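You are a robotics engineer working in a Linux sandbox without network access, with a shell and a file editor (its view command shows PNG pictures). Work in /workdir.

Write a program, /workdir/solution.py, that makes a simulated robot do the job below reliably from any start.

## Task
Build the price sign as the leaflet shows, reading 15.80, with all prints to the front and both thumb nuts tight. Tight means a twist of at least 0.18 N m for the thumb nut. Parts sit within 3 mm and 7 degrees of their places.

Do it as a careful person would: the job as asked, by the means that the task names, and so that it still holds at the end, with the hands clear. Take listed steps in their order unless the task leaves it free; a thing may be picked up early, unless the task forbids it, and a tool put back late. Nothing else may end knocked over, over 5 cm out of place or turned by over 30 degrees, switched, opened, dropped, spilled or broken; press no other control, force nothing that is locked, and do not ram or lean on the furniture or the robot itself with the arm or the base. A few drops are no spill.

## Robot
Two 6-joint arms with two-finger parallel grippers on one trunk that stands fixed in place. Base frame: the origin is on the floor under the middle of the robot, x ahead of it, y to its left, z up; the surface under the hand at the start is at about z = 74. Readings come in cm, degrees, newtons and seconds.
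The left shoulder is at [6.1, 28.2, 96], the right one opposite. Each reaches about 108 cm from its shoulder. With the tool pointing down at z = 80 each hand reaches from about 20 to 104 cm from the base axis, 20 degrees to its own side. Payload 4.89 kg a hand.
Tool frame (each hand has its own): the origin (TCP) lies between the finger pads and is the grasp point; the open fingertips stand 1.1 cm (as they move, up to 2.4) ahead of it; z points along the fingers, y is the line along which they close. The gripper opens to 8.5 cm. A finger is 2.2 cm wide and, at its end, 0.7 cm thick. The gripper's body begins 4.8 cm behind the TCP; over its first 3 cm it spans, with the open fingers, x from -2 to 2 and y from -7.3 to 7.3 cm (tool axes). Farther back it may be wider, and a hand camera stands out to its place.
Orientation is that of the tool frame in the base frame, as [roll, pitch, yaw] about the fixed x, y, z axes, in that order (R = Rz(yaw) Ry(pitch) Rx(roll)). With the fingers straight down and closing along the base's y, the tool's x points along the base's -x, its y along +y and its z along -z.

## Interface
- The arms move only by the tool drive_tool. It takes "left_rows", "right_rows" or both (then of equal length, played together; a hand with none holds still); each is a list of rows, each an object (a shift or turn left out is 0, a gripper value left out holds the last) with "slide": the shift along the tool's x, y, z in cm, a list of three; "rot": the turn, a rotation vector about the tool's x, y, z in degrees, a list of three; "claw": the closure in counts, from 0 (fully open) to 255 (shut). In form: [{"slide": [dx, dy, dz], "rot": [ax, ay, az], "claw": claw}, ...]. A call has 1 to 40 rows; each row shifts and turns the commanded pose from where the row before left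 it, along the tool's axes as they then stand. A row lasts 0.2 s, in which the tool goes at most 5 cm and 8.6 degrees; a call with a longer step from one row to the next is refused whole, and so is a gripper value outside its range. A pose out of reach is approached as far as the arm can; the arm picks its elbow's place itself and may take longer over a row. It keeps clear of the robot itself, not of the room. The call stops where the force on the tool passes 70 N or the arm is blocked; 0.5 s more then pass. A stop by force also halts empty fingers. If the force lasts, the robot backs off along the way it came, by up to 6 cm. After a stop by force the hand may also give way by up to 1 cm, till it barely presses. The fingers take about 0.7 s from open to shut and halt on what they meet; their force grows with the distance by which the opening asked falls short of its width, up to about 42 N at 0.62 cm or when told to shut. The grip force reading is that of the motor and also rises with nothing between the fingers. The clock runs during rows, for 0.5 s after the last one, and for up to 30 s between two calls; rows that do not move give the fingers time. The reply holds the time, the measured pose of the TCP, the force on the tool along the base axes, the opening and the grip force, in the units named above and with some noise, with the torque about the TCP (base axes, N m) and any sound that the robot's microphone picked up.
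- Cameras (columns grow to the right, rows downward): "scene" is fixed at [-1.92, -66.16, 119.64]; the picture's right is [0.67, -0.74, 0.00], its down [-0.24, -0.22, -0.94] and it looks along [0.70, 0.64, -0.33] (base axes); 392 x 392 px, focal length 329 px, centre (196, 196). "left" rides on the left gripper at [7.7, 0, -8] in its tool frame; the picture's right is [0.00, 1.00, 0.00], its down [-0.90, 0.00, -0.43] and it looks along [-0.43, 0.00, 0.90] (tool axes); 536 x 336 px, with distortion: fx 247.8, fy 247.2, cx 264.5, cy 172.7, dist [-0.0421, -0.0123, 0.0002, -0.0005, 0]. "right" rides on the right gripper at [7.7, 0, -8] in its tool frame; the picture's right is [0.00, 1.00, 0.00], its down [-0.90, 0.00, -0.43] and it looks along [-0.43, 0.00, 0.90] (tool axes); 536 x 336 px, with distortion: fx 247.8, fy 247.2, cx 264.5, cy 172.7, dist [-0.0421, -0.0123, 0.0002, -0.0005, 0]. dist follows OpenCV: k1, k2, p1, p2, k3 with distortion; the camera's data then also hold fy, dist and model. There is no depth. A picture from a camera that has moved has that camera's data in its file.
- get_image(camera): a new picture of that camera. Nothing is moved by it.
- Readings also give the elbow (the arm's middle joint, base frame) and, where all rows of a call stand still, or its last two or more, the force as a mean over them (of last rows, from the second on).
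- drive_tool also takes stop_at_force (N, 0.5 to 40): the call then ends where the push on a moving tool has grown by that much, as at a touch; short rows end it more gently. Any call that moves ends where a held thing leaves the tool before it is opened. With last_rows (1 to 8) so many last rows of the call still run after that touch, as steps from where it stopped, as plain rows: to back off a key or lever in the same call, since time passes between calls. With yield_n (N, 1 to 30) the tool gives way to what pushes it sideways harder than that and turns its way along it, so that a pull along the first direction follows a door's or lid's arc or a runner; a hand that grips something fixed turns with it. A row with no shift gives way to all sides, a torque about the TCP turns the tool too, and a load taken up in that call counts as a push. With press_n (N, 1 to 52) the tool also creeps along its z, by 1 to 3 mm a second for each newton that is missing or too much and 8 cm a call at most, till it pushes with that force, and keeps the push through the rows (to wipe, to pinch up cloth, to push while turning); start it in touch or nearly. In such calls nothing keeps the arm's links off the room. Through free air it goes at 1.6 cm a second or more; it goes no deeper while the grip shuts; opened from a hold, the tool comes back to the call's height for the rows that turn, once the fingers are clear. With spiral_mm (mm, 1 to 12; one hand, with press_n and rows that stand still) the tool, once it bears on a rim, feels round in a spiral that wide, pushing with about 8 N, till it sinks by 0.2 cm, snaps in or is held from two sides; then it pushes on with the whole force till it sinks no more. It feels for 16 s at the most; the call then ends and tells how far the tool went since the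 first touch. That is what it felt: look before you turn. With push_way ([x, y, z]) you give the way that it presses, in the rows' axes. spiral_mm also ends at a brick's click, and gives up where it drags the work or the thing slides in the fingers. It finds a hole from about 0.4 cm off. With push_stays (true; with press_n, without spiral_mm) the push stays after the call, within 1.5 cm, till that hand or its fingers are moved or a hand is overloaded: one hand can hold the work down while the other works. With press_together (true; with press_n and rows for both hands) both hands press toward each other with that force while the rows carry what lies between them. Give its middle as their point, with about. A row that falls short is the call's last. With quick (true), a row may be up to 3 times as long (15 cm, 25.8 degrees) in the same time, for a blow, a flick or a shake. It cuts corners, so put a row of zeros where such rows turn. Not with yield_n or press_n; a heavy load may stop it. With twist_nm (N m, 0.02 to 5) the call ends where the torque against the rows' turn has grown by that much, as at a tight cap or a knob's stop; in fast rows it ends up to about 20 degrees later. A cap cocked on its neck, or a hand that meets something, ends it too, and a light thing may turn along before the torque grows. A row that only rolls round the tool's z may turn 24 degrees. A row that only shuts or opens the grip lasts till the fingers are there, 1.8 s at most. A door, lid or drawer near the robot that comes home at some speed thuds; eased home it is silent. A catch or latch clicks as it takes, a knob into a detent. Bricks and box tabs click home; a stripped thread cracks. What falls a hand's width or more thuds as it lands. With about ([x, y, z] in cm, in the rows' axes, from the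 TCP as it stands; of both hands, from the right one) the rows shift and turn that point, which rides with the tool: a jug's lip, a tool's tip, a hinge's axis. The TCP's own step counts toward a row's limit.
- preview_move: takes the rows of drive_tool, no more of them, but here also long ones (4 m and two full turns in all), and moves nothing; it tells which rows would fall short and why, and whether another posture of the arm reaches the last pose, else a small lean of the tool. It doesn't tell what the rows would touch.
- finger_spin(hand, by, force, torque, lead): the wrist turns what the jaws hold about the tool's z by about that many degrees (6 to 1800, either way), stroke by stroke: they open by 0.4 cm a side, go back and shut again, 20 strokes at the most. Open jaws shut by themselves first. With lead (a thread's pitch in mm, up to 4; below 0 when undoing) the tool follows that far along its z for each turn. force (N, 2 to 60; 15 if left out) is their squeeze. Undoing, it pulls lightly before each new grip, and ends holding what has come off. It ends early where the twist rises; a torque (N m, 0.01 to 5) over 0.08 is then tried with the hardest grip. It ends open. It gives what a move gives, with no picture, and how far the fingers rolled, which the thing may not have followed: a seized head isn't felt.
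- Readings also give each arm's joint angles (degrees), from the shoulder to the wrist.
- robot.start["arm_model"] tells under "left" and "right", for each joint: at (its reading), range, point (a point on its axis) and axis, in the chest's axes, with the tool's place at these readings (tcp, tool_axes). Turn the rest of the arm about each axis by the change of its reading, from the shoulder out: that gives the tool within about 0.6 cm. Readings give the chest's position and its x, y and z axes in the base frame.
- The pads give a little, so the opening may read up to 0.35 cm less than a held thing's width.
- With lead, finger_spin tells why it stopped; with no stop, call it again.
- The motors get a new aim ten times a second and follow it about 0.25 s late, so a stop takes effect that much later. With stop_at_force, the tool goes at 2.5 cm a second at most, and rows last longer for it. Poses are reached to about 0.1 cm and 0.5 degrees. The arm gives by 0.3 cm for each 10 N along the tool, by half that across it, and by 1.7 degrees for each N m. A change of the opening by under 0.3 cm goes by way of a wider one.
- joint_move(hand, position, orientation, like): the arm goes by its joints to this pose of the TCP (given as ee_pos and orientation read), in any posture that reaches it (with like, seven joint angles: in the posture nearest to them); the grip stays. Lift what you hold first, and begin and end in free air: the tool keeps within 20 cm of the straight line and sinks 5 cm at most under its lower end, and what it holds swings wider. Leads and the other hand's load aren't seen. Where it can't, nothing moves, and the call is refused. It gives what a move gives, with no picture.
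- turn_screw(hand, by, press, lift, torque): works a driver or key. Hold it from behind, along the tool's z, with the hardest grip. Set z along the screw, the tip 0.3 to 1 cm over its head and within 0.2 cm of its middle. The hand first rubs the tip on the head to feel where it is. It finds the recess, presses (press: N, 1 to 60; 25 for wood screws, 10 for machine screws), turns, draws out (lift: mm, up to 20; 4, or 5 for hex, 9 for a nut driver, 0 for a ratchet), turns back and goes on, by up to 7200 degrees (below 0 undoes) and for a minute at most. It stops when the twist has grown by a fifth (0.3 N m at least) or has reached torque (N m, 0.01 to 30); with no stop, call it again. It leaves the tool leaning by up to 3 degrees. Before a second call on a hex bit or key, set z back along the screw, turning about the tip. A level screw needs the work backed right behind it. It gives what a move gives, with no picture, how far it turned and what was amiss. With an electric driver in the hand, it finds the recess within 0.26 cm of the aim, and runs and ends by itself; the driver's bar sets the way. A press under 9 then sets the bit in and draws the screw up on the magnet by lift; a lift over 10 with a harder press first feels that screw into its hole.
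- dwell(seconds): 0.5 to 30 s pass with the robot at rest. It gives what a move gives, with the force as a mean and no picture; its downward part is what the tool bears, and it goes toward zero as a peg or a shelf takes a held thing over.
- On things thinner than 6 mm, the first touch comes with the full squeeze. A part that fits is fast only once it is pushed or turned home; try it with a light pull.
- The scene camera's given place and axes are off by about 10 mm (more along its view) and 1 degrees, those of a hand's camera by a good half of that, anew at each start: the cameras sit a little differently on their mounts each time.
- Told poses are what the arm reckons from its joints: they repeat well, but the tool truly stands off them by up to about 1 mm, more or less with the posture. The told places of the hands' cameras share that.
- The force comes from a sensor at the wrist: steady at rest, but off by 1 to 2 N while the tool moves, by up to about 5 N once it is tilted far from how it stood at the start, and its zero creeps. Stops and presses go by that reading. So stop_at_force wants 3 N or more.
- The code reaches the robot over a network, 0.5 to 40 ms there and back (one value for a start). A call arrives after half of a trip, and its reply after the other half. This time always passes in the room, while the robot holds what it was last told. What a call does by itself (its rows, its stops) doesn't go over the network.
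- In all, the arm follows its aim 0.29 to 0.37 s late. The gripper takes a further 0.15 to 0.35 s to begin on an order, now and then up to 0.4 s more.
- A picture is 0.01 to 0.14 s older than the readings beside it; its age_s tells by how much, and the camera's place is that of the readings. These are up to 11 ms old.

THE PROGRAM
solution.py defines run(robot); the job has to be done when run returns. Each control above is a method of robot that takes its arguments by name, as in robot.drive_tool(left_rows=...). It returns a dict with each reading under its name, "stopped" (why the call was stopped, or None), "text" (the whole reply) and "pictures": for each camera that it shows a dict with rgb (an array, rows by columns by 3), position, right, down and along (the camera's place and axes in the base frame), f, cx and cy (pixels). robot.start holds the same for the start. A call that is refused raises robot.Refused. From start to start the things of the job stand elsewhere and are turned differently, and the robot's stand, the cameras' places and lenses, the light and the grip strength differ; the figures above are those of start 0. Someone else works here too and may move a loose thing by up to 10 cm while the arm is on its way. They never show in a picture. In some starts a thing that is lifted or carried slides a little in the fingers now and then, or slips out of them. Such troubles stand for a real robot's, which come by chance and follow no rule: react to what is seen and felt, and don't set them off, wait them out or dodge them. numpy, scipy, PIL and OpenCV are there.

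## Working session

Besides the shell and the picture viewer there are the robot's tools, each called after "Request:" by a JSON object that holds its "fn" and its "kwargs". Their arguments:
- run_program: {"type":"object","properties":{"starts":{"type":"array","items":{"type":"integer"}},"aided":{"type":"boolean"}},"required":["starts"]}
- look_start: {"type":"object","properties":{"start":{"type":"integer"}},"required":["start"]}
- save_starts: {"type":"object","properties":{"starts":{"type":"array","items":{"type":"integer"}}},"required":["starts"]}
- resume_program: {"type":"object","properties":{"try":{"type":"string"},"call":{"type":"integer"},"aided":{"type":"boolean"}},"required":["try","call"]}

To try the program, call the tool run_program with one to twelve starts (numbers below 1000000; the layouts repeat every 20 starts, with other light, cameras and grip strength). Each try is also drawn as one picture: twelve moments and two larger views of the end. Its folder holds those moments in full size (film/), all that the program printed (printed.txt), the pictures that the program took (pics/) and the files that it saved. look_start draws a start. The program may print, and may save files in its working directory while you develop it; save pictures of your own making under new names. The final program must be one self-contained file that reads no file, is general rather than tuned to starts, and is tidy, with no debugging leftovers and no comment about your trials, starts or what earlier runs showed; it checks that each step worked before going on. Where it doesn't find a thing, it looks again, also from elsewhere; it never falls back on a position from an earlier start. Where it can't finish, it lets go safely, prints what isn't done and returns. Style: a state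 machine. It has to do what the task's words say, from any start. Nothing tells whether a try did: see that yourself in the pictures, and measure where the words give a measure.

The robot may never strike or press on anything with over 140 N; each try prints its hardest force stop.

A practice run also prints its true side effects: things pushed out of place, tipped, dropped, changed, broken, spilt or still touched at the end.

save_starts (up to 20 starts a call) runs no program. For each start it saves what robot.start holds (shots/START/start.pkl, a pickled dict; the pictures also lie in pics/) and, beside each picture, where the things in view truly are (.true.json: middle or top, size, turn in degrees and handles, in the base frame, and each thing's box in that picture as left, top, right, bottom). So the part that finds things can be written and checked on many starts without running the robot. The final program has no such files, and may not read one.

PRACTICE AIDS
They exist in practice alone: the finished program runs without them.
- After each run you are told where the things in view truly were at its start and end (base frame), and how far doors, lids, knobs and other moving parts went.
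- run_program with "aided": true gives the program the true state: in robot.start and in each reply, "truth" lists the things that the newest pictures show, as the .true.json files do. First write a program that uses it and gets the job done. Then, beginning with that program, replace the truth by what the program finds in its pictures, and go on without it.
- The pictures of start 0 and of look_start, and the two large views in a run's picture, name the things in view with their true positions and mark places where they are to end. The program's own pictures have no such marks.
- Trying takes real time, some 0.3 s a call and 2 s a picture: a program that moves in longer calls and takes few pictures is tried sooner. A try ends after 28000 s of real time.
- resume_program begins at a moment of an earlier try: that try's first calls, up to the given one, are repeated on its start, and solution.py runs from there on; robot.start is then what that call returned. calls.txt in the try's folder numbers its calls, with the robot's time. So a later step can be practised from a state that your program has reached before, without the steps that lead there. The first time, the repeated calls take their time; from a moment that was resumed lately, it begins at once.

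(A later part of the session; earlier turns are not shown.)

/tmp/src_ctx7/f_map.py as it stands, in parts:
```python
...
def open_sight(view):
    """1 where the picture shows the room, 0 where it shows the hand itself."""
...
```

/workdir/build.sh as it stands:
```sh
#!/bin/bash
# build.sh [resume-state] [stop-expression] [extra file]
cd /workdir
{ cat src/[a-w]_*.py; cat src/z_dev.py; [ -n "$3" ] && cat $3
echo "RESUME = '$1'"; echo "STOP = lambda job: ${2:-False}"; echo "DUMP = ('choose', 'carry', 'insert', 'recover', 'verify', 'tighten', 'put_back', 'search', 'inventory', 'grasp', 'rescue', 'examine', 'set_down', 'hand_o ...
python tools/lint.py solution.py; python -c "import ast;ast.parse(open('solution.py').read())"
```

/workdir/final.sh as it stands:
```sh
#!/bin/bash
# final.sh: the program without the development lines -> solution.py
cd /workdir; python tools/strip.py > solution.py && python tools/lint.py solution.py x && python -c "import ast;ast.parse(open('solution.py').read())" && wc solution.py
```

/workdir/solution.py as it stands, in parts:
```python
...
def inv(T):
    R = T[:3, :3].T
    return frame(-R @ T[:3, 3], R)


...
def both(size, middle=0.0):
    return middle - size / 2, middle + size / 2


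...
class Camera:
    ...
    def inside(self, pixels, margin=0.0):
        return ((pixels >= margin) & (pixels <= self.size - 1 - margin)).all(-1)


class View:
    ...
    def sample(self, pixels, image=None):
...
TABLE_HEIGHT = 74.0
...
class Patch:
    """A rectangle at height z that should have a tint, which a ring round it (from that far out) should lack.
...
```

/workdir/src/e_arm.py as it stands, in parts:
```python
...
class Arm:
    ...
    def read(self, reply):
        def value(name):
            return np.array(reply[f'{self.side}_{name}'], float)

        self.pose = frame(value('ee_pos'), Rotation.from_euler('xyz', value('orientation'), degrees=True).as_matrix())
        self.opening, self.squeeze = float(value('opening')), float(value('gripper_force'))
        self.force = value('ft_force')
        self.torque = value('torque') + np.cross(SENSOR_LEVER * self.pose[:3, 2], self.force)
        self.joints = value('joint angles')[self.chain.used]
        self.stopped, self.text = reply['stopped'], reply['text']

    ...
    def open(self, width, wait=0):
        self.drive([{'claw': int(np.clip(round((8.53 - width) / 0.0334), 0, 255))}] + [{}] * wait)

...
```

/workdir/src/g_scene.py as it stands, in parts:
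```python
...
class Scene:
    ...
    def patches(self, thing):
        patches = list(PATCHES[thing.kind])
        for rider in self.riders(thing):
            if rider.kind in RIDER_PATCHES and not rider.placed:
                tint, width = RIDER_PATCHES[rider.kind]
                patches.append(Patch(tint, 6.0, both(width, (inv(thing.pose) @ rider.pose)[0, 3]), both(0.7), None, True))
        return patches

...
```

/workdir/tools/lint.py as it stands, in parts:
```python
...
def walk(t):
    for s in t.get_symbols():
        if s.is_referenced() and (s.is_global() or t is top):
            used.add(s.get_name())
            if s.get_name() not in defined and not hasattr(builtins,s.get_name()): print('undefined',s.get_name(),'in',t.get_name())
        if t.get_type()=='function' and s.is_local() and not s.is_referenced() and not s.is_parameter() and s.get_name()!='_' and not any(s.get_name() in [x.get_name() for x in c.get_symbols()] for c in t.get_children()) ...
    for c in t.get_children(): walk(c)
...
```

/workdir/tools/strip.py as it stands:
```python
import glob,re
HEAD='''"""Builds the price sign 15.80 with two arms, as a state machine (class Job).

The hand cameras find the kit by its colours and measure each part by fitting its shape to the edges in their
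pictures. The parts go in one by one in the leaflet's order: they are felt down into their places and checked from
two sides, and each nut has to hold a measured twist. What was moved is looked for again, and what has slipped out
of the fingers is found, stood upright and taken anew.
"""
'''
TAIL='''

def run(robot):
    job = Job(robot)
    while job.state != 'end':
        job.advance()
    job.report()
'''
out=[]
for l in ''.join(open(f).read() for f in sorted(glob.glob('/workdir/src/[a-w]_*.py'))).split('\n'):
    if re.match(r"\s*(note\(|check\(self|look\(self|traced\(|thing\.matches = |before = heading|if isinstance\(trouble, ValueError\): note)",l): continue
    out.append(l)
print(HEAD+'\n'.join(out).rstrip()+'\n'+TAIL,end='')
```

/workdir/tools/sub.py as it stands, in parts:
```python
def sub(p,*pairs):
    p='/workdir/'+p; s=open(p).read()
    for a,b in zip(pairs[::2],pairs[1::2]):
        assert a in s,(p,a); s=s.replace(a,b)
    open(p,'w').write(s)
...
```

```bash
cd /workdir && cat src/a_geom.py src/b_vision.py src/c_fit.py
```

```text
from functools import cached_property
from copy import copy
from itertools import chain, islice, product

import numpy as np
import cv2
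from scipy.spatial.transform import Rotation


# ---------------------------------------------------------------- frames (cm, degrees)

def frame(pos=(0, 0, 0), rot=None):
    T = np.eye(4)
    T[:3, 3] = pos
    if rot is not None:
        T[:3, :3] = rot
    return T


def shift(x=0.0, y=0.0, z=0.0):
    return frame((x, y, z))


def turn(axis, deg):
    return frame(rot=Rotation.from_euler(axis, deg, degrees=True).as_matrix())


def planar(x, y, z, yaw):
    return shift(x, y, z) @ turn('z', yaw)


def inv(T):
    R = T[:3, :3].T
    return frame(-R @ T[:3, 3], R)


def apply(T, points):
    return np.asarray(points, float) @ T[:3, :3].T + T[:3, 3]


def step_frame(v):
    """The frame for a six-vector: shift, then rotation vector in radians."""
    return frame(v[:3], Rotation.from_rotvec(v[3:]).as_matrix())


def step_frames(steps):
    frames = np.tile(np.eye(4), (len(steps), 1, 1))
    frames[:, :3, 3], frames[:, :3, :3] = steps[:, :3], Rotation.from_rotvec(steps[:, 3:]).as_matrix()
    return frames


def frame_step(T):
    return np.r_[T[:3, 3], Rotation.from_matrix(T[:3, :3]).as_rotvec()]


def yaw_of(T):
    return float(np.degrees(np.arctan2(T[1, 0], T[0, 0])))


def tilt_of(T):
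    return float(np.degrees(np.arccos(np.clip(T[2, 2], -1, 1))))


def wrap(deg, period=360.0):
    return (deg + period / 2) % period - period / 2


def gap(A, B):
    """Distance and angle between two frames."""
    v = frame_step(inv(A) @ B)
    return float(np.linalg.norm(v[:3])), float(np.degrees(np.linalg.norm(v[3:])))


def spread(x, y, z, rx, ry, rz):
    return np.r_[x, y, z, np.radians([rx, ry, rz])]


DOWN = frame(rot=np.diag([-1.0, 1.0, -1.0]))


def lean_of(tool):
    return tilt_of(tool @ DOWN)


# ---------------------------------------------------------------- shapes and pictures

COLOURS = {
    'table': (150, 143, 130), 'orange': (205, 100, 25), 'black': (52, 54, 58),
    'yellow': (175, 165, 30), 'red': (170, 30, 30), 'white': (195, 195, 195),
    'wood': (145, 115, 72), 'teal': (25, 70, 70), 'steel': (165, 172, 184), 'mirror': (200, 187, 168),
    'brass': (125, 100, 35), 'paper': (280, 280, 292), 'hole': (20, 14, 10), 'unknown': (0, 0, 0),
    'figures': (280, 280, 292),
}
MATERIALS = list(COLOURS)
PALETTE = np.array([COLOURS[m] for m in MATERIALS], float)
TABLE, STEEL, MIRROR, FIGURES, UNKNOWN = map(MATERIALS.index, ('table', 'steel', 'mirror', 'figures', 'unknown'))


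class Solid:
    """A box, or a cylinder about its z, in the frame of a part."""

    def __init__(self, material, pose, half, is_round=False):
        self.material, self.pose = MATERIALS.index(material), pose
        self.half, self.is_round = np.asarray(half, float), is_round

    def moved(self, T):
        return Solid(MATERIALS[self.material], T @ self.pose, self.half, self.is_round)


def box(material, xs, ys, zs, pose=np.eye(4)):
    ends = np.sort(np.array([xs, ys, zs], float), axis=1)
    return Solid(material, pose @ frame(ends.mean(1)), (ends[:, 1] - ends[:, 0]) / 2)


def rod(material, x, y, radius, zs):
    return Solid(material, shift(x, y, np.mean(zs)), (radius, radius, abs(zs[1] - zs[0]) / 2), True)


def both(size, middle=0.0):
    return middle - size / 2, middle + size / 2


def outline(solid, eye, spacing):
    """Points along the edges of a solid, and their directions, in the solid's own frame."""
    h, points, ways = solid.half, [], []

    def along(length):
        n = max(1, int(2 * length / spacing))
        return ((np.arange(n) + 0.5) / n * 2 - 1) * length

    if solid.is_round:
        n = max(12, int(2 * np.pi * h[0] / spacing))
        a = np.arange(n) * 2 * np.pi / n
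        for z in (-h[2], h[2]):
            points.append(np.c_[h[0] * np.cos(a), h[0] * np.sin(a), np.full(n, z)])
            ways.append(np.c_[-np.sin(a), np.cos(a), np.zeros(n)])
        reach = np.hypot(eye[0], eye[1])
        if reach > h[0] and h[2] > 0.1:
            for side in (-1, 1):
                b = np.arctan2(eye[1], eye[0]) + side * np.arccos(h[0] / reach)
                z = along(h[2])
                points.append(np.c_[np.tile([h[0] * np.cos(b), h[0] * np.sin(b)], (len(z), 1)), z])
                ways.append(np.tile([0.0, 0.0, 1.0], (len(z), 1)))
    else:
        for k in range(3):
            i, j = (k + 1) % 3, (k + 2) % 3
            t = along(h[k])
            for si in (-1, 1):
                for sj in (-1, 1):
                    if h[k] > 0.08 and (si * eye[i] > h[i] or sj * eye[j] > h[j]):
                        p = np.empty((len(t), 3))
                        p[:, k], p[:, i], p[:, j] = t, si * h[i], sj * h[j]
                        points.append(p)
                        ways.append(np.tile(np.eye(3)[k], (len(t), 1)))
    if not points:
        return np.empty((0, 3)), np.empty((0, 3))
    return np.vstack(points), np.vstack(ways)


def cast(eye, rays, placed):
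    """For each ray the depth, material and face normal of the first of the (pose, solid) pairs met."""
    depth = np.full(len(rays), np.inf)
    material = np.full(len(rays), TABLE)
    normal = np.tile([0.0, 0.0, 1.0], (len(rays), 1))
    lengths = (rays ** 2).sum(1)
    for pose, solid in placed:
        T, h = pose @ solid.pose, solid.half
        to = T[:3, 3] - eye
        near = np.flatnonzero(to @ to - (rays @ to) ** 2 / lengths <= h @ h)
        if not len(near):
            continue
        o, d = -to @ T[:3, :3], rays[near] @ T[:3, :3]
        d[np.abs(d) < 1e-9] = 1e-9
        enter, leave = (-np.sign(d) * h - o) / d, (np.sign(d) * h - o) / d
        if solid.is_round:
            a, b = (d[:, :2] ** 2).sum(1), d[:, :2] @ o[:2]
            disc = b * b - a * (o[:2] @ o[:2] - h[0] ** 2)
            root = np.sqrt(np.maximum(disc, 0))
            enter[:, 0] = enter[:, 1] = np.where(disc > 0, (-b - root) / a, np.inf)
            leave[:, 0] = leave[:, 1] = (-b + root) / a
        t, axis = enter.max(1), enter.argmax(1)
        hit = (t < leave.min(1)) & (t > 0) & (t < depth[near])
        axis, rows = axis[hit], near[hit]
        depth[rows], material[rows] = t[hit], solid.material
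        normal[rows] = -np.sign(d[hit, axis])[:, None] * T[:3, :3].T[axis]
    return depth, material, normal


class Camera:
    """The lens of a hand camera, and its mount as far as it is known."""

    def __init__(self, picture, mount):
        self.focal = np.array([picture['f'], picture.get('fy', picture['f'])], float)
        self.centre = np.array([picture['cx'], picture['cy']], float) - 0.5
        self.dist = np.array(picture.get('dist', np.zeros(5)), float)
        self.size = np.array(picture['rgb'].shape[1::-1])
        self.mount = mount
        self.gain, self.balanced = np.ones(3, np.float32), False

    def balance(self, views, gain):
        """Scale the colours of these views and of all later ones."""
        self.gain, self.balanced = np.float32(gain), True
        for view in views:
            view.rgb *= self.gain

    def bend(self, p):
        k1, k2, p1, p2, k3 = self.dist
        x, y = p[..., 0], p[..., 1]
        r2 = np.minimum(x * x + y * y, 2.5)
        gain = 1 + r2 * (k1 + r2 * (k2 + r2 * k3))
        return np.stack([x * gain + 2 * p1 * x * y + p2 * (r2 + 2 * x * x),
                         y * gain + p1 * (r2 + 2 * y * y) + 2 * p2 * x * y], -1)

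    def pixels(self, points):
        z = np.maximum(points[..., 2:], 1e-3)
        return np.clip(self.bend(points[..., :2] / z), -50, 50) * self.focal + self.centre

    def rays(self, pixels):
        seen = (np.asarray(pixels, float) - self.centre) / self.focal
        p = seen.copy()
        for _ in range(8):
            p += seen - self.bend(p)
        return np.concatenate([p, np.ones_like(p[..., :1])], -1)

    def inside(self, pixels, margin=0.0):
        return ((pixels >= margin) & (pixels <= self.size - 1 - margin)).all(-1)


class View:
    """One picture, the pose of the tool that took it, and the solids (tool frame) that hide part of it."""

    def __init__(self, camera, rgb, tool, masks):
        self.camera, self.tool, self.masks = camera, tool, masks
        self.rgb = np.asarray(rgb, np.float32) * camera.gain
        self.slip = np.eye(4)

    @property
    def pose(self):
        return self.tool @ self.slip @ self.camera.mount

    @cached_property
    def gradient(self):
        smooth = cv2.GaussianBlur(self.rgb, (0, 0), 0.9)
        return np.concatenate([np.gradient(smooth, axis=1), np.gradient(smooth, axis=0)], -1)

    def pixels(self, points):
        return self.camera.pixels(apply(inv(self.pose), points))

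    def rays(self, pixels):
        return self.camera.rays(pixels) @ self.pose[:3, :3].T

    def sample(self, pixels, image=None):
        image = self.rgb if image is None else image
        flat = np.asarray(pixels, np.float32).reshape(-1, 2)
        grid = np.zeros((len(flat) // 1024 + 1, 1024, 2), np.float32)
        grid.reshape(-1, 2)[:len(flat)] = flat
        out = cv2.remap(image, grid, None, cv2.INTER_LINEAR, borderMode=cv2.BORDER_REPLICATE)
        return out.reshape((-1,) + image.shape[2:])[:len(flat)].reshape(np.shape(pixels)[:-1] + image.shape[2:])


# ---------------------------------------------------------------- fitting shapes to edges

class Body:
    """A rigid thing: its solids and its pose."""

    def __init__(self, solids, pose):
        self.solids, self.pose = solids, pose


class Edges:
    """The edges that a body should show in a view, and where the picture has them."""

    def __init__(self, view, body, others, spacing=4.0, clear=2.2):
        self.view, self.body = view, body
        pose, eye = body.pose, view.pose[:3, 3]
        points, ways, owner = [np.empty((0, 3))], [np.empty((0, 3))], [np.empty(0, int)]
        for k, solid in enumerate(body.solids):
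            if solid.material != UNKNOWN:
                local = apply(inv(pose @ solid.pose), eye)
                p, w = outline(solid, local, spacing * np.linalg.norm(local) / view.camera.focal[0])
                points.append(apply(solid.pose, p))
                ways.append(w @ solid.pose[:3, :3].T)
                owner.append(np.full(len(p), k))
        self.points, self.ways, self.owner = np.vstack(points), np.vstack(ways), np.concatenate(owner)
        self.contrast = np.zeros((len(self.points), 3))
        self.sides = np.zeros((len(self.points), 2), int)
        at, across = self.project()
        depth = apply(inv(view.pose) @ pose, self.points)[:, 2]
        keep = view.camera.inside(at, 4) & (depth > 2)
        self.select(keep)
        at, across, depth = at[keep], across[keep], depth[keep]
        placed = [(b.pose, s) for b in [body] + list(others) for s in b.solids]
        placed += [(view.tool @ view.slip, s) for s in view.masks]
        probes = at[:, None] + across[:, None] * np.array([-clear, -0.1, 0.1, clear])[:, None]
        far, material, normal = cast(eye, view.rays(probes.reshape(-1, 2)), placed)
        far, material, normal = far.reshape(-1, 4), material.reshape(-1, 4), normal.reshape(-1, 4, 3)
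        material[(material == MIRROR) & (normal[..., 2] > 0.7)] = STEEL
        self.sides = material[:, 1:3]
        self.contrast = edge_contrast(material[:, 1], normal[:, 1], material[:, 2], normal[:, 2])
        crease = material[:, 1] == material[:, 2]
        plain = [(material[:, i] == material[:, j]) & (((normal[:, i] * normal[:, j]).sum(1) > 0.9) | ~crease)
                 for i, j in ((0, 1), (2, 3))]
        visible = np.abs(far[:, 1:3].min(1) - depth) < 0.1
        self.select(plain[0] & plain[1] & visible & (material != UNKNOWN).all(1) & self.contrast.any(1))
        self.found = np.zeros((len(self.points), 2))
        self.across = np.zeros((len(self.points), 2))
        self.strength = np.zeros(len(self.points))

    def select(self, keep):
        for name in ('points', 'ways', 'owner', 'contrast', 'sides'):
            setattr(self, name, getattr(self, name)[keep])

    def project(self):
        T = inv(self.view.pose) @ self.body.pose
        at = self.view.camera.pixels(apply(T, self.points))
        way = self.view.camera.pixels(apply(T, self.points + 0.01 * self.ways)) - at
        way /= np.linalg.norm(way, axis=1, keepdims=True) + 1e-12
        return at, np.c_[-way[:, 1], way[:, 0]]

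    def search(self, reach):
        """Look across each edge, reach pixels either way, for the step in colour."""
        if not len(self.points):
            return
        at, self.across = self.project()
        way = np.c_[self.across[:, 1], -self.across[:, 0]]
        t = np.arange(-reach - 1.5, reach + 1.6, 0.5)
        line = at[:, None] + t[:, None] * self.across[:, None]
        rgb = sum(self.view.sample(line + s * way[:, None]) for s in (-1.2, 0.0, 1.2)) / 3
        level = np.einsum('ntc,nc->nt', rgb, self.contrast)
        slope = level[:, 4:] + level[:, 3:-1] - level[:, 1:-3] - level[:, :-4]
        t = t[2:-2]
        peaks = (slope[:, 1:-1] >= slope[:, :-2]) & (slope[:, 1:-1] > slope[:, 2:])
        score = np.where(peaks, slope[:, 1:-1], 0) / (1 + (t[1:-1] / reach) ** 2)
        k, n = score.argmax(1) + 1, np.arange(len(at))
        a, b, c = slope[n, k - 1], slope[n, k], slope[n, k + 1]
        offset = t[k] + 0.25 * np.clip((a - c) / np.minimum(a - 2 * b + c, -1e-6), -1, 1)
        self.found = at + offset[:, None] * self.across
        self.strength = np.where(score.max(1) > 0, np.clip((b - 6) / 24, 0, 1), 0)

    def misses(self):
        T = inv(self.view.pose) @ self.body.pose
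        return ((self.view.camera.pixels(apply(T, self.points)) - self.found) * self.across).sum(1)

    def slopes(self, G):
        """How the misses change as the edges take a step in the frame G (given in the camera's frame)."""
        X = apply(inv(self.view.pose) @ self.body.pose, self.points)
        camera = self.view.camera
        g = np.stack([((camera.pixels(X + 1e-3 * e) - camera.pixels(X)) * self.across).sum(1) * 1e3
                      for e in np.eye(3)], 1) @ G[:3, :3]
        return np.c_[g, np.cross(apply(inv(G), X), g)]


def edge_contrast(first, first_normal, second, second_normal):
    """The unit colour direction that rises from the first face to the second (zero: no useful edge)."""
    def colour(material, normal):
        return PALETTE[material] * np.where(normal[:, 2:] > 0.7, 1.0, 0.65)

    a, b = colour(first, first_normal), colour(second, second_normal)
    step = b - a
    ground = PALETTE[TABLE] / np.linalg.norm(PALETTE[TABLE])
    hue = step - (step @ ground)[:, None] * ground
    shadow_proof = np.isin([first, second], (TABLE, MIRROR)).any(0) & (np.linalg.norm(hue, axis=1) > 22)
    step = np.where(shadow_proof[:, None], hue, step)
    size = np.linalg.norm(step, axis=1, keepdims=True)
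    return np.where(size > 22, step / np.maximum(size, 1e-6), 0.0)


class Fit:
    """Least squares on edges. free maps each body to the spread allowed about its present pose;
    mount and slip do the same for the cameras' mounts and for the told pose of each view.
    Known bodies stay where they are, and the others only hide things."""

    def __init__(self, views, free, others=(), known=(), mount=None, slip=None, reaches=(6, 3, 2), spacing=4.0):
        self.unknowns = [(body, 'pose', s) for body, s in free.items()]
        if mount is not None:
            self.unknowns += [(c, 'mount', mount) for c in {id(v.camera): v.camera for v in views}.values()]
        if slip is not None:
            self.unknowns += [(v, 'slip', slip) for v in views]
        self.priors = [getattr(thing, name) for thing, name, _ in self.unknowns]
        self.edges, bodies = [], [*free, *known]
        for reach in reaches:
            self.edges = [Edges(v, b, [o for o in [*bodies, *others] if o is not b], spacing)
                          for v in views for b in bodies]
            for e in self.edges:
                e.search(reach)
            for scale in (0.6, 0.35, 0.25):
                self.improve(max(0.35, reach * scale))

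    def improve(self, scale):
        n = 6 * len(self.unknowns)
        H, g = np.zeros((n, n)), np.zeros(n)
        for k, (thing, name, allowed) in enumerate(self.unknowns):
            rows = np.arange(6 * k, 6 * k + 6)
            H[rows, rows] = 1 / allowed ** 2
            g[rows] = frame_step(inv(self.priors[k]) @ getattr(thing, name)) / allowed ** 2
        for e in self.edges:
            if not len(e.points):
                continue
            miss, J = e.misses(), np.zeros((len(e.points), n))
            for k, (thing, _, _) in enumerate(self.unknowns):
                if thing is e.body:
                    J[:, 6 * k:6 * k + 6] = e.slopes(inv(e.view.pose) @ e.body.pose)
                elif thing is e.view.camera:
                    J[:, 6 * k:6 * k + 6] = -e.slopes(np.eye(4))
                elif thing is e.view:
                    J[:, 6 * k:6 * k + 6] = -e.slopes(inv(e.view.camera.mount))
            weight = e.strength / (1 + (miss / scale) ** 2) ** 2 / 0.6 ** 2
            H += J.T @ (J * weight[:, None])
            g += J.T @ (miss * weight)
        step = -np.linalg.solve(H, g)
        for k, (thing, name, _) in enumerate(self.unknowns):
            setattr(thing, name, getattr(thing, name) @ step_frame(step[6 * k:6 * k + 6]))

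    def tally(self, body, view=None):
        """How many of the body's edges the pictures confirm and how many they should, for its x and its y.
        Mere folds count less than changes of colour."""
        seen, expected = np.zeros(2), np.full(2, 1.0)
        for e in self.edges:
            if e.body is body and view in (None, e.view) and len(e.points):
                weight = e.slopes(inv(e.view.pose) @ body.pose)[:, :2] ** 2
                weight /= (weight.sum(1, keepdims=True) + 1e-6) * np.where(e.sides[:, :1] == e.sides[:, 1:], 4, 1)
                seen += weight[(np.abs(e.misses()) < 1.3) & (e.strength > 0.15)].sum(0)
                expected += weight.sum(0)
        return seen, expected

    def share(self, body):
        seen, expected = self.tally(body)
        return float(seen.sum() / expected.sum())

    def support(self, body, view=None):
        """The share of confirmed edges in the worse of the body's x and y, as far as these show any."""
        seen, expected = self.tally(body, view)
        return float((seen / expected)[expected >= min(5.0, expected.max())].min())


def snap(body, views, others, steps):
    """Give the body that one of the small steps (six-vectors) after which the views show most of its edges."""
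    votes = -1e-3 * np.abs(steps).sum(1)
    for view in views:
        e = Edges(view, body, others, 5.0)
        if len(e.points):
            at, across = e.project()
            T = inv(view.pose) @ body.pose
            moves = [view.camera.pixels(apply(T @ step_frame(1e-3 * unit), e.points)) - at for unit in np.eye(6)]
            spots = np.round(at + np.tensordot(steps, np.array(moves) * 1e3, 1)).astype(int)
            spots = np.clip(spots, 0, view.camera.size - 1)
            wanted = (across[:, :, None] * e.contrast[:, None, :]).reshape(-1, 6).astype(np.float32)
            rise = np.einsum('snk,nk->sn', view.gradient[spots[..., 1], spots[..., 0]], wanted)
            votes += np.clip((rise - 1.5) / 7, 0, 1).sum(1)
    body.pose = body.pose @ step_frame(steps[votes.argmax()])


def step_grid(*reaches_and_counts):
    """All steps on a grid, given as (reach, count) for each of the six freedoms."""
    ticks = [np.linspace(-reach, reach, count) for reach, count in reaches_and_counts]
    return np.stack(np.meshgrid(*ticks), -1).reshape(-1, 6) * spread(1, 1, 1, 1, 1, 1)
```

```bash
cd /workdir && cat src/d_parts.py src/f_map.py src/h_stray.py
```

```text
# ---------------------------------------------------------------- the kit
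# Every part has its origin in the middle of its foot, x along the sign in the way of reading,
# y to the back and z up. A post's groove lies on its +x side.

TABLE_HEIGHT = 74.0
PLATE, POST_X = 1.6, 13.3
TILE_HEIGHT, POST_HEIGHT, STUD_HEIGHT = 7.0, 16.0, 18.4
RACK_FLOOR, RACK_RIM = 0.8, 2.0
RACK_SLOTS = (-9.9, -3.3, 3.3, 9.9)
POCKETS = {'1': -9.87, '5': -5.77, '.': -2.57, '8': 0.63, '0': 4.73, 'unit': 9.23}
TILE_WIDTHS = {'.': 1.6, 'unit': 4.2}


def base_solids():
    solids = [box('orange', both(30.28), both(8.9), (0.35, 1.46)),
              box('white', both(10.05), both(1.25, -3.4), (1.63, 1.65)),
              box('black', both(23.4), both(1.48), (PLATE, 2.73)),
              box('unknown', both(23.8), both(0.8), (2.6, 2.74))]
    for x in (-POST_X, POST_X):
        solids += [box('black', both(2.87, x), both(2.87), (PLATE, 4.35)),
                   box('unknown', both(2.2, x), both(2.2), (4.2, 4.36))]
    return solids


def tile_solids(name):
    if name == 'unread':
        return [box('unknown', both(4.2), both(0.8), (0, TILE_HEIGHT))]
    width = TILE_WIDTHS.get(name, 3.4)
    solids = [box('red' if name == 'unit' else 'yellow', both(width - 0.04), both(0.79), (0.02, 6.97))]
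    return solids + [box('unknown', both(width - 0.9), (-0.41, -0.39), (1.3, 6.3))]


def post_solids():
    """The sides of a post mirror the table; its top looks bluish."""
    return [box('mirror', both(2), both(2), (0, 15.9)), box('steel', (-1, 0.4), both(2), (15.9, 15.97)),
            box('steel', (0.4, 1), (-1, -0.53), (15.9, 15.97)), box('steel', (0.4, 1), (0.53, 1), (15.9, 15.97)),
            box('unknown', (0.45, 1.01), both(1.0), (7, 15.91)), rod('steel', 0, 0, 0.3, (15.97, STUD_HEIGHT))]


def bar_solids():
    return [box('black', both(24.36), both(1.78), (0.06, 1.34)), box('black', both(25.55), both(0.37), (0.1, 1.35))]


def board_solids():
    return [box('white', both(25.55), both(0.41), (0, 7.18)), box('teal', both(24.3), (-0.215, -0.2), (0.25, 6.98)),
            box('unknown', both(23), (-0.225, -0.2), (0.8, 6.3))]


def rail_solids():
    return [box('orange', both(29.17), both(2.39), (0.04, 1.18)), box('black', both(3.08), both(1.07), (1.18, 2.57)),
            box('unknown', both(2.4), both(0.5), (2.5, 2.58))] + \
           [rod('hole', x, 0, 0.36, (1.17, 1.19)) for x in (-POST_X, POST_X)]


def nut_solids():
    return [rod('black', 0, 0, 1.28, (0.6, 1.52)), rod('brass', 0, 0, 0.62, (0.01, 0.6)),
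            rod('hole', 0, 0, 0.3, (0, 1.6))]


def star_solids():
    return [box('red', both(2.37), both(0.38), (0, 3)), box('unknown', both(4.4), (-0.2, -0.18), (4, 6.4))] + \
           [box('red', both(5.03), both(0.38), both(5.03), shift(z=5.2) @ turn('y', 45 + 30 * k)) for k in range(3)]


def rack_solids(length, slot):
    return [box('wood', both(length - 0.05), (s * slot / 2, s * 2.2), (0.6, 1.95)) for s in (-1, 1)] + \
           [box('unknown', both(length - 0.1), both(4.3), (0, 0.6))]


def post_holder_solids():
    return [box('wood', both(11.97), both(5.98), (0, 0.74))] + \
           [box('wood', both(3.7, x), both(3.7), (0.74, 2.97)) for x in (-3.5, 3.5)]


def leaflet_solids():
    return [box('paper', both(42), (0, 0.2), (0, 29.7), turn('x', -27)),
            box('figures', both(39), (-0.02, 0), (1.5, 28.2), turn('x', -27))]


def finger_tip(opening):
    """How far the fingertips stand ahead of the grasp point."""
    return 2.4 - 1.3 * (max(opening, 0.0) / 8.5) ** 2.5


def finger_solids(opening):
    tip, y, solids = finger_tip(opening), opening / 2, [box('unknown', both(5.0), both(7.6), (-12, -4.6))]
    for s in (-1, 1):
        solids += [box('unknown', both(2.3), (s * (y - 0.03), s * (y + 0.78)), (tip - 4, tip + 0.05)),
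                   box('unknown', both(1.9), (s * (y + 0.7), s * (y + 1.5)), (tip - 5, tip - 0.7)),
                   box('unknown', both(4.2), (s * (y + 0.1), s * (y + 2.4)), (-9, tip - 3.2)),
                   box('unknown', both(3.2), (s * y, s * max(y + 5.0, 6.6)), (-9, tip - 3.7))]
    return solids


def hand_solids(opening):
    """The whole hand, with its wrist and its camera."""
    return finger_solids(opening) + [box('unknown', both(8.4), both(8.4), (-34, -8.5)),
                                     box('unknown', both(4), both(14.6), (-9, -4.8)),
                                     box('unknown', (2, 10.5), both(5), (-12.6, -6.5))]


# ---------------------------------------------------------------- finding things on the table

def open_sight(view):
    """1 where the picture shows the room, 0 where it shows the hand itself."""
    width, height = view.camera.size
    grid = np.stack(np.meshgrid(np.arange(2, width, 4), np.arange(2, height, 4)), -1)
    depth = cast(view.pose[:3, 3], view.rays(grid.reshape(-1, 2)), [(view.tool, s) for s in view.masks])[0]
    free = cv2.erode(np.isinf(depth).reshape(grid.shape[:2]).astype(np.uint8), np.ones((3, 3)))
    return cv2.resize(free, (width, height), interpolation=cv2.INTER_NEAREST).astype(np.float32)


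def ramp(value, low, high):
    return np.clip((value - low) / (high - low), 0, 1)


def tints(rgb):
    """How much each pixel, balanced on the table's colour, looks like each of the kit's colours (0 to 1)."""
    r, g, b = np.moveaxis(rgb, -1, 0)
    total = r + g + b + 20
    warm, ruddy = (r - b) / total - 0.045, (r - g) / total - 0.016
    depth, hue = np.hypot(warm, ruddy), np.degrees(np.arctan2(ruddy, warm))

    def around(middle, width):
        return ramp(np.abs(hue - middle), width + 5, width)

    yellow, red = ramp(depth, 0.08, 0.22) * around(-2, 12), ramp(depth, 0.12, 0.35) * around(52, 11)
    plain = ramp(depth, 0.2, 0.11)
    return {'orange': ramp(depth, 0.2, 0.4) * around(31, 6), 'yellow': yellow, 'red': red,
            'print': np.maximum(ramp(depth, 0.15, 0.3) * around(25, 38) * (1 - around(28, 4)), yellow),
            'brass': ramp(depth, 0.05, 0.13) * around(8, 11), 'steel': ramp(-warm, 0.03, 0.06),
            'wood': ramp(depth, 0.04, 0.11) * ramp(depth, 0.36, 0.28) * around(22, 9),
            'teal': ramp(-ruddy, 0.04, 0.12), 'cool': ramp(-warm, 0.015, 0.04), 'plain': plain,
            'white': ramp(-warm, 0.015, 0.035) * ramp(total, 330, 430) * plain, 'table': ramp(depth, 0.04, 0.02),
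            'dark': ramp(total, 370, 250) * plain * ramp(-warm, 0.0, 0.03)}


def table_colour(views):
    """The colour that the table has in these views."""
    return np.median(np.vstack([v.sample(pixels)[v.camera.inside(pixels) & (v.sample(pixels, open_sight(v)) > 0.9)]
                                for v in views for pixels in [v.pixels(TABLE_SPOTS)]]), 0)


TABLE_SPOTS = np.array([(x, y, TABLE_HEIGHT) for x in range(30, 80, 2) for y in range(-50, 52, 2)], float)


class Patch:
    """A rectangle at height z that should have a tint, which a ring round it (from that far out) should lack.
    An upright one is a cut through a face that need not show in every view."""

    def __init__(self, tint, z, xs, ys, ring=0.5, upright=False):
        self.tint, self.z, self.xs, self.ys, self.ring, self.upright = tint, z, xs, ys, ring, upright

    def kernel(self, yaw, cell):
        reach = np.hypot(np.abs(self.xs).max(), np.abs(self.ys).max()) + (self.ring or 0) + 2
        ticks = np.arange(-int(reach / cell), int(reach / cell) + 1) * cell
        c, s = np.cos(np.radians(yaw)), np.sin(np.radians(yaw))
        x, y = c * ticks + s * ticks[:, None], c * ticks[:, None] - s * ticks
        outside = np.maximum(np.maximum(self.xs[0] - x, x - self.xs[1]), np.maximum(self.ys[0] - y, y - self.ys[1]))
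        inner = ramp(outside, cell / 2, -cell / 2)
        if self.ring is None:
            return (inner / inner.sum()).astype(np.float32)
        ring = ramp(np.abs(outside - self.ring - 0.6), 0.6 + cell / 2, 0.6 - cell / 2)
        return (inner / inner.sum() - ring / ring.sum()).astype(np.float32)


class Map:
    """What several views show of a stretch of the table, laid out as seen from above."""

    def __init__(self, views, xs, ys, cell=0.4):
        self.views, self.cell = views, cell
        self.xs, self.ys = np.arange(*xs, cell), np.arange(*ys, cell)
        self.sights = [open_sight(v) for v in views]
        self.tints = [tints(cv2.GaussianBlur(v.rgb, (0, 0), 0.8)) for v in views]
        self.levels = {}

    def layer(self, tint, z, power=1):
        """The mean of a tint over the level z above the table; masked where no view shows it.
        A higher power favours the views that show the tint."""
        if z not in self.levels:
            x, y = np.meshgrid(self.xs, self.ys)
            points = np.stack([x, y, np.full_like(x, TABLE_HEIGHT + z)], -1)
            self.levels[z] = []
            for view, sight in zip(self.views, self.sights):
                pixels = view.pixels(points).astype(np.float32)
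                nearness = (40 / np.linalg.norm(points - view.pose[:3, 3], axis=2)) ** 2
                self.levels[z].append((pixels, cv2.remap(sight, pixels, None, cv2.INTER_NEAREST) * nearness))
        total = sum(cv2.remap(image[tint], pixels, None, cv2.INTER_LINEAR) ** power * weight
                    for image, (pixels, weight) in zip(self.tints, self.levels[z]))
        weights = sum(weight for _, weight in self.levels[z])
        return np.ma.array((total / np.maximum(weights, 1e-3)) ** (1 / power), np.float32, mask=weights < 1e-3)

    def search(self, patches, yaws, count=1, apart=5.0, allowed=None):
        """The best places for a pattern of patches, as (score, pose on the table)."""
        layers = [self.layer(p.tint, p.z, 3 if p.upright else 1).filled(0) for p in patches]
        best, turned = np.full(layers[0].shape, -1.0), np.zeros(layers[0].shape)
        for yaw in yaws:
            scores = [cv2.filter2D(layer, -1, p.kernel(yaw, self.cell), borderType=cv2.BORDER_CONSTANT)
                      for p, layer in zip(patches, layers)]
            score = np.prod(np.maximum(scores, 0.02), 0) ** (1 / len(patches))
            turned[score > best] = yaw
            best = np.maximum(best, score)
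        x, y = np.meshgrid(self.xs, self.ys)
        if allowed is not None:
            best[~allowed(x, y)] = -1
        found = []
        for _ in range(count):
            k = np.unravel_index(best.argmax(), best.shape)
            found.append((float(best[k]), planar(x[k], y[k], TABLE_HEIGHT, turned[k])))
            best[np.hypot(x - x[k], y - y[k]) < apart] = -1
        return found


def table_edges(views):
    """The x at which the table begins, and the y at which it ends on the left, where a wall may stand."""
    def edge(area, axis, ticks, sign):
        profile = np.ma.median(area.layer('cool', 0.0), axis=axis)
        steps = sign * np.convolve(np.ma.diff(profile).filled(0), np.ones(5), 'same')
        return float(ticks[steps.argmax()] if steps.max() > 0.25 else ticks[-1 if sign > 0 else 0])

    front, left = Map(views, (14, 48), (-40, 45)), Map(views, (36, 95), (25, 90))
    return edge(front, 0, front.xs, -1), edge(left, 1, left.ys, 1)


# ---------------------------------------------------------------- a part that has fallen

TINT_OF = {'black': 'dark', 'hole': 'dark', 'white': 'cool', 'teal': 'cool', 'mirror': 'steel'}
PRINTED = ('tile', 'star', 'board')
LEAST_MERIT = 0.58
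ROUGH_CLIMB = ((24, 2.0), (12, 1.0), (6, 0.4))
FINE_CLIMB = ((100, 1.2), (50, 0.6), (20, 0.3), (8, 0.15))


def skin(solids, count):
    """About count spots on the surface of a part: their places, their areas as vectors along the normals,
    and their materials. A print counts as what it is printed on."""
    low, high = bounds(solids)
    size, plain, spots = high - low, [], []
    for s in solids:
        plain.append((np.eye(4), Solid(MATERIALS[plain[-1][1].material], s.pose, s.half, s.is_round)
                      if s.material == UNKNOWN else s))
    cell = np.sqrt(2 * (size @ np.roll(size, 1)) / count)
    for k, side in product(range(3), (-1, 1)):
        counts = np.where(np.arange(3) == k, 1, np.maximum(2, np.round(size / cell))).astype(int)
        grid = np.meshgrid(*(a + (np.arange(n) + 0.5) / n * d for a, d, n in zip(low, size, counts)))
        eye = (low + high) / 2 + 500 * side * np.eye(3)[k]
        rays = np.stack(grid, -1).reshape(-1, 3) - eye
        depth, material, normal = cast(eye, rays, plain)
        hit = np.isfinite(depth)
        normal[normal[:, k] * side < 0.1] = side * np.eye(3)[k]
        area = np.prod(size / counts) / size[k] / np.abs(normal[hit]).sum(1, keepdims=True)
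        spots.append((eye + rays[hit] * depth[hit, None], normal[hit] * area, material[hit]))
    return (np.concatenate(column) for column in zip(*spots))


class Silhouette:
    """Where several views show a part's colours that no known thing accounts for, and the poses that explain it."""

    def __init__(self, part, views, scene):
        self.part, self.views, self.scene = part, views, scene
        self.points, self.areas, self.materials = skin(part.solids, 260)
        low, high = bounds(part.solids)
        self.middle, self.half = frame((low + high) / 2), (high - low) / 2
        names = [TINT_OF.get(MATERIALS[m], MATERIALS[m]) for m in self.materials]
        names, self.layer = np.unique(names, return_inverse=True)
        self.pictures = [self.picture(view, names) for view in views]
        self.supports = Obstacles(pieces(scene.things), TABLE_HEIGHT)
        self.dice = np.random.default_rng(0)

    def picture(self, view, names):
        """The view without distortion: for each tint, 1 where it is unexplained and -1 where it is lacking;
        and the depth of the known things."""
        camera, scene = view.camera, self.scene
        grid = np.stack(np.meshgrid(*map(np.arange, camera.size)), -1)
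        rays = np.dstack([(grid - camera.centre) / camera.focal, np.ones(grid.shape[:2])])
        placed = [(t.pose, s) for t in scene.things for s in t.solids if s.material != UNKNOWN or t.kind == 'board']
        table = box('table', (scene.front_edge + 1, scene.back_edge - 3), (-75, scene.left_edge - 1),
                    (70, TABLE_HEIGHT - 0.3))
        placed += [(np.eye(4), table)] + [(view.tool, s) for s in view.masks]
        depth, material, _ = cast(view.pose[:3, 3], rays[::2, ::2].reshape(-1, 3) @ view.pose[:3, :3].T, placed)
        depth, material = (a.reshape(rays[::2, ::2].shape[:2]).repeat(2, 0).repeat(2, 1) for a in (depth, material))
        shown, layers = tints(view.sample(camera.pixels(rays), cv2.GaussianBlur(view.rgb, (0, 0), 0.7))), []
        gaps = np.ones((9, 9) if self.part.kind in PRINTED else (3, 3))
        for name in names:
            tint = cv2.morphologyEx(shown[name], cv2.MORPH_CLOSE, gaps)
            explained = (tints(PALETTE)[name] > 0.3)[material] | np.isin(material, (FIGURES, UNKNOWN)) | np.isinf(depth)
            explained = cv2.dilate(explained.astype(np.uint8), np.ones((7, 7)))
            layers.append(cv2.GaussianBlur(tint * (2 - explained) - 1, (0, 0), 1.0))
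        return np.pad(layers, ((0, 0), (1, 1), (1, 1))), np.pad(depth, 1, constant_values=np.inf)

    def weigh(self, poses):
        """For each pose, the picture area that agrees with it less that which doesn't, and the area in all."""
        poses = poses.astype(np.float32)
        points = poses[:, :3, :3] @ self.points.T.astype(np.float32) + poses[:, :3, 3:]
        areas = poses[:, :3, :3] @ self.areas.T.astype(np.float32)
        sizes = np.linalg.norm(self.areas, axis=1).astype(np.float32)
        telling = (self.materials != MIRROR) | (areas[:, 2] > 0.5 * sizes)
        lowest = points[:, 2].min(1) - TABLE_HEIGHT
        astray = np.maximum(np.maximum(-0.1 - lowest, lowest - 21), 0)
        score, total = np.zeros(len(poses)), np.full(len(poses), 1e-6)
        for view, (layers, depth) in zip(self.views, self.pictures):
            T, camera = view.pose.astype(np.float32), view.camera
            rays = points - T[:3, 3:]
            x, y, z = np.moveaxis(T[:3, :3].T @ rays, 1, 0)
            z = np.maximum(z, 14)
            area = np.maximum(-(areas * rays).sum(1), 0) / z ** 3 * float(camera.focal.prod())
            u, v = (np.clip(w / z * float(f) + float(c + 1.5), 0, n + 1).astype(int)
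                    for w, f, c, n in zip((x, y), camera.focal, camera.centre, camera.size))
            agreement = np.where(depth[v, u] < z - 0.3, -0.1, layers[self.layer, v, u] * telling)
            score += (area * agreement).sum(1)
            total += (area * telling).sum(1)
        return score - 0.3 * astray * total, total

    def climb(self, poses, stages):
        """Improve the poses by random steps; each stage gives how many to keep and the size (cm) of the steps."""
        middle, half = self.middle, self.half
        levers = np.r_[1, 1, 1, np.hypot(np.roll(half, 1), np.roll(half, 2)) / 1.5]
        for keep, size in stages:
            poses = poses[np.argsort(-self.weigh(poses)[0])[:keep]]
            keep = len(poses)
            for _ in range(8):
                steps = self.dice.normal(size=(keep * 16, 6)) * self.dice.random((keep * 16, 6)) * size / levers
                steps[::16] = 0
                tries = poses.repeat(16, 0) @ middle @ step_frames(steps) @ inv(middle)
                poses = tries[self.weigh(tries)[0].reshape(keep, 16).argmax(1) + 16 * np.arange(keep)]
        return poses[np.argsort(-self.weigh(poses)[0])]

    def turned(self, count):
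        """Poses at the origin that are turned every way, half of them square to the table."""
        turns = Rotation.from_euler('z', self.dice.uniform(0, 7, (count, 1))) * \
            Rotation.create_group('O')[self.dice.integers(0, 24, count)]
        steps = np.c_[np.zeros((count, 3)), turns.as_rotvec()]
        steps[::2, 3:] = Rotation.from_quat(self.dice.normal(size=(count, 4))).as_rotvec()[::2]
        return step_frames(steps)

    def guesses(self, count):
        """Poses on or a little over the table, each of which lays a spot of the part on an unexplained pixel."""
        guesses = [np.empty((0, 4, 4))]
        for view, (layers, _) in zip(self.views, self.pictures):
            pixels = np.argwhere(layers.max(0) > 0.2)[:, ::-1] - 1
            if len(pixels):
                poses, camera, eye = self.turned(count), view.camera, view.pose[:3, 3]
                rays = np.c_[(self.dice.choice(pixels, count) - camera.centre) / camera.focal, np.ones(count)]
                rays = rays @ view.pose[:3, :3].T
                upward = poses[:, 2, :3] @ self.areas.T / np.linalg.norm(self.areas, axis=1)
                telling = upward > np.where(self.materials == MIRROR, 0.5, -0.1)
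                chosen = self.points[(self.dice.random(telling.shape) * telling).argmax(1)]
                spots = np.einsum('nij,nj->ni', poses[:, :3, :3], chosen)
                heights = spots[:, 2] - (poses[:, 2, :3] @ self.points.T).min(1) + 8 * self.dice.random(count) ** 3
                depths = (TABLE_HEIGHT + heights - eye[2]) / np.minimum(rays[:, 2], -0.1)
                poses[:, :3, 3] = eye + rays * depths[:, None] - spots
                guesses.append(poses)
        return np.concatenate(guesses)

    def candidates(self, near):
        """The spots where the part may be and their merits, the likeliest first."""
        poses, matches = self.guesses(8000), []
        for _ in range(16):
            if len(poses):
                middles = (poses @ self.middle)[:, :2, 3]
                seed = middles[np.linalg.norm(middles - near[:2], axis=1).argmin()]
                local = np.linalg.norm(middles - seed, axis=1) < 8 + self.half.max()
                pose = self.climb(poses[local][:2000], ROUGH_CLIMB)[:1]
                matches.append((np.divide(*self.weigh(pose))[0], pose))
                poses = poses[~local]
        results = [self.polish(pose) for _, pose in sorted(matches, key=lambda match: -match[0])[:6]]
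        return [((pose @ self.middle)[:3, 3], merit) for pose, merit in sorted(results, key=lambda r: -r[1])]

    def trace(self, spot):
        """The pose of the part, which lies about the spot, and its merit."""
        around = step_frames(np.c_[spot + self.dice.normal(size=(2000, 3)), np.zeros((2000, 3))])
        poses = np.concatenate([around @ self.turned(2000) @ inv(self.middle), self.guesses(2000)])
        near = np.linalg.norm((poses @ self.middle)[:, :3, 3] - spot, axis=1) < 6
        expected = [self.part.pose] if np.linalg.norm(self.part.middle - spot) < 6 else []
        return self.polish([*self.climb(poses[near], FINE_CLIMB)[:4], *expected])

    def best_fit(self, starts):
        """Fit the part to the edges from each pose; gives the best result and its merit (up to 1)."""
        middle, results = self.middle, []
        solids = [s.moved(inv(middle)) for s in self.part.solids]
        for start in starts:
            body = Body(solids, start @ middle)
            fit = Fit(self.views, {body: spread(0.6, 0.6, 0.6, 8, 8, 8)}, self.scene.things, reaches=(5, 3, 2))
            results.append((body.pose @ inv(middle), fit.share(body)))
        poses, shares = map(np.array, zip(*results))
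        scores, totals = self.weigh(poses)
        afloat = self.supports.clearances(poses, np.c_[self.points, np.zeros(len(self.points))])
        shares -= 0.3 * ramp(afloat, 0.5, 1.5)
        note('trace', shares, scores / totals.max())
        best = np.argmax(shares + 1.5 * scores / totals.max())
        return poses[best], (2 * shares[best] + scores[best] / totals[best]) / 3

    def polish(self, poses):
        """The best pose, and its merit, that the edges give from these: as they are, squared and flipped."""
        pose, _ = self.best_fit([*poses, *(squared(pose, self.points) for pose in poses)])
        body = self.part.solids[0].pose
        for axis in 'xy':
            pose, merit = self.best_fit([pose, squared(pose, self.points), pose @ body @ turn(axis, 180) @ inv(body)])
        rest = squared(pose, self.points)
        on_table = abs(apply(rest, self.points)[:, 2].min() - TABLE_HEIGHT) < 0.01
        moved = np.linalg.norm(apply(rest, self.points) - apply(pose, self.points), axis=1).max()
        return rest if on_table and moved < 0.3 else pose, merit


def squared(pose, points):
    """The pose turned about its top till one of its axes is vertical, and set on the table if that is near."""
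    k = np.abs(pose[2, :3]).argmax()
    axis, world = pose[:3, k] * np.sign(pose[2, k]), apply(pose, points)
    top = frame(world[world @ axis > np.quantile(world @ axis, 0.8) - 0.01].mean(0))
    pose = top @ frame(rot=Rotation.align_vectors([(0, 0, 1)], [axis])[0].as_matrix()) @ inv(top) @ pose
    height = apply(pose, points)[:, 2].min() - TABLE_HEIGHT
    return shift(z=-height * (height < 1.0)) @ pose


def print_on(view, part, margin=0.0):
    """The hues on the part's front."""
    width, y = (np.ptp(bounds(part.solids), axis=0)[:2] / 2).round(1)
    xs, zs = (both(3.6), (4.2, 6.4)) if part.kind == 'star' else (both(2 * width - 0.5), (1.8, 6.6))
    rgb = face(view, part, np.add(xs, (-margin, margin + 0.01)), np.add(zs, (-margin, margin + 0.01)), -y)
    return cv2.GaussianBlur(rgb / (rgb.sum(2, keepdims=True) + 20), (0, 0), 1.2)


def orient(part, views):
    """Of the poses in which a printed part looks the same but for its print, give it the one that shows the print
    as it was read. False if none does, as when it lies on its face."""
    pose, centre, matches = part.pose, shift(z=part.height / 2), []
    for spin, flip in product((0, 180), (0,) if part.kind == 'star' else (0, 180)):
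        part.pose = pose @ centre @ turn('z', spin) @ turn('y', flip) @ inv(centre)
        eyes = [apply(inv(part.pose @ centre), view.pose[:3, 3]) for view in views]
        seen = [print_on(view, part, 0.2) for view, eye in zip(views, eyes) if -eye[1] > 0.25 * np.linalg.norm(eye)]
        scores = [cv2.matchTemplate(hues, part.print, cv2.TM_CCOEFF_NORMED).max() for hues in seen
                  if hues[3:-3, 3:-3].std((0, 1)).sum() > 0.35 * part.print.std((0, 1)).sum()]
        matches.append((max(scores, default=0.0), part.pose))
    note('orient', np.array([m[0] for m in matches]))
    score, best = max(matches, key=lambda match: match[0])
    part.pose = best if score > 0.5 else pose
    return score > 0.5
```

```bash
cd /workdir && cat > /tmp/e.py <<'E'
exec(open('/workdir/tools/sub.py').read())
sub('src/a_geom.py','''from functools import cached_property
from copy import copy
''','''from copy import copy
from functools import cached_property
''','''import numpy as np
import cv2
''','''import cv2
import numpy as np
''')
sub('src/c_fit.py','''        points, ways, owner = [np.empty((0, 3))], [np.empty((0, 3))], [np.empty(0, int)]
        for k, solid in enumerate(body.solids):''','''        points, ways = [np.empty((0, 3))], [np.empty((0, 3))]
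        for solid in body.solids:''','''                owner.append(np.full(len(p), k))
''','','''self.points, self.ways, self.owner = np.vstack(points), np.vstack(ways), np.concatenate(owner)''','''self.points, self.ways = np.vstack(points), np.vstack(ways)''',"'ways', 'owner', ","'ways', ")
sub('src/e_arm.py','''        self.opening, self.squeeze = float(value('opening')), float(value('gripper_force'))
        self.force = value('ft_force')
''','''        self.opening, self.force = float(value('opening')), value('ft_force')
        self.squeeze, self.text = float(value('gripper_force')), reply['text']  # dev
''','''self.stopped, self.text = reply['stopped'], reply['text']''','''self.stopped = reply['stopped']''')
sub('tools/strip.py','''note)",l): continue''','''note)",l) or l.endswith('# dev'): continue''')
sub('src/f_map.py','''

TABLE_SPOTS = np.array([(x, y, TABLE_HEIGHT) for x in range(30, 80, 2) for y in range(-50, 52, 2)], float)
''','','''    return np.median(np.vstack([v.sample(pixels)[v.camera.inside(pixels) & (v.sample(pixels, open_sight(v)) > 0.9)]
                                for v in views for pixels in [v.pixels(TABLE_SPOTS)]]), 0)''','''    spots, colours = [(x, y, TABLE_HEIGHT) for x in range(30, 80, 2) for y in range(-50, 52, 2)], []
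    for view in views:
        pixels = view.pixels(spots)
        colours.append(view.sample(pixels)[view.camera.inside(pixels) & (view.sample(pixels, open_sight(view)) > 0.9)])
    return np.median(np.vstack(colours), 0)''')
E
python /tmp/e.py && ./final.sh >/dev/null; awk 'length>120{print FILENAME":"FNR": "length": "$0}' solution.py; wc solution.py; grep -n "note\|check(\|# dev\|trial\|run " solution.py | head; python -c "import pyflakes" 
```

```text
solution.py:1236: 122:                 patches.append(Patch(tint, 6.0, both(width, (inv(thing.pose) @ rider.pose)[0, 3]), both(0.7), None, True))
  2577  15728 129690 solution.pyTraceback (most recent call last):
  File "<string>", line 1, in <module>
    import pyflakes
ModuleNotFoundError: No module named 'pyflakes'
```

```bash
cd /workdir && cat > /tmp/e.py <<'E'
exec(open('/workdir/tools/sub.py').read())
sub('src/g_scene.py','''                patches.append(Patch(tint, 6.0, both(width, (inv(thing.pose) @ rider.pose)[0, 3]), both(0.7), None, True))''','''                x = (inv(thing.pose) @ rider.pose)[0, 3]
                patches.append(Patch(tint, 6.0, both(width, x), both(0.7), None, True))''')
E
python /tmp/e.py; cat > tools/lint2.py <<'E'
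import ast,sys,collections,builtins
src=open(sys.argv[1]).read(); tree=ast.parse(src)
loads=collections.Counter(n.id for n in ast.walk(tree) if isinstance(n,ast.Name) and isinstance(n.ctx,ast.Load))
attrs=collections.Counter(n.attr for n in ast.walk(tree) if isinstance(n,ast.Attribute) and isinstance(n.ctx,ast.Load))
strs={n.value for n in ast.walk(tree) if isinstance(n,ast.Constant) and isinstance(n.value,str)}
top=set()
for n in tree.body:
    names=[n.name] if isinstance(n,(ast.FunctionDef,ast.ClassDef)) else [x.id for t in n.targets for x in ast.walk(t) if isinstance(x,ast.Name)] if isinstance(n,ast.Assign) else [a.asname or a.name for a in n.names] if isinstance(n,(ast.Import,ast.ImportFrom)) else []
    top|=set(names)
    for x in names:
        if not loads[x] and x!='run': print('unused top',x)
    if isinstance(n,ast.ClassDef):
        for m in n.body:
            if isinstance(m,ast.FunctionDef) and not attrs[m.name] and m.name not in strs and not m.name.startswith('__'): print('unused method',n.name,m.name)
for a in {n.attr for n in ast.walk(tree) if isinstance(n,ast.Attribute) and isinstance(n.ctx,ast.Store)}:
    if not attrs[a]: print('unused attr',a)
def funcs(t):
    for n in t.body:
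        if isinstance(n,ast.FunctionDef): yield n
        elif isinstance(n,ast.ClassDef): yield from funcs(n)
for f in funcs(tree):
    L={n.id for n in ast.walk(f) if isinstance(n,ast.Name) and isinstance(n.ctx,ast.Load)}
    S={n.id for n in ast.walk(f) if isinstance(n,ast.Name) and isinstance(n.ctx,ast.Store)}|{n.arg for n in ast.walk(f) if isinstance(n,ast.arg)}|{n.name for n in ast.walk(f) if isinstance(n,(ast.FunctionDef,ast.ExceptHandler)) and n is not f and n.name}
    for x in S-L-{'_','self'}: print('unused local',x,'in',f.name,f.lineno)
    for x in L-S-top-set(dir(builtins)): print('UNDEFINED',x,'in',f.name,f.lineno)
for i,l in enumerate(src.split('\n')):
    if len(l)>120: print('long',i+1)
E
sed -i 's#python tools/lint.py solution.py x#python tools/lint2.py solution.py#' final.sh; sed -i 's#python tools/lint.py solution.py;#python tools/lint2.py solution.py | grep UNDEF;#' build.sh; ./final.sh
```

```text
  2578  15731 129712 solution.py
```

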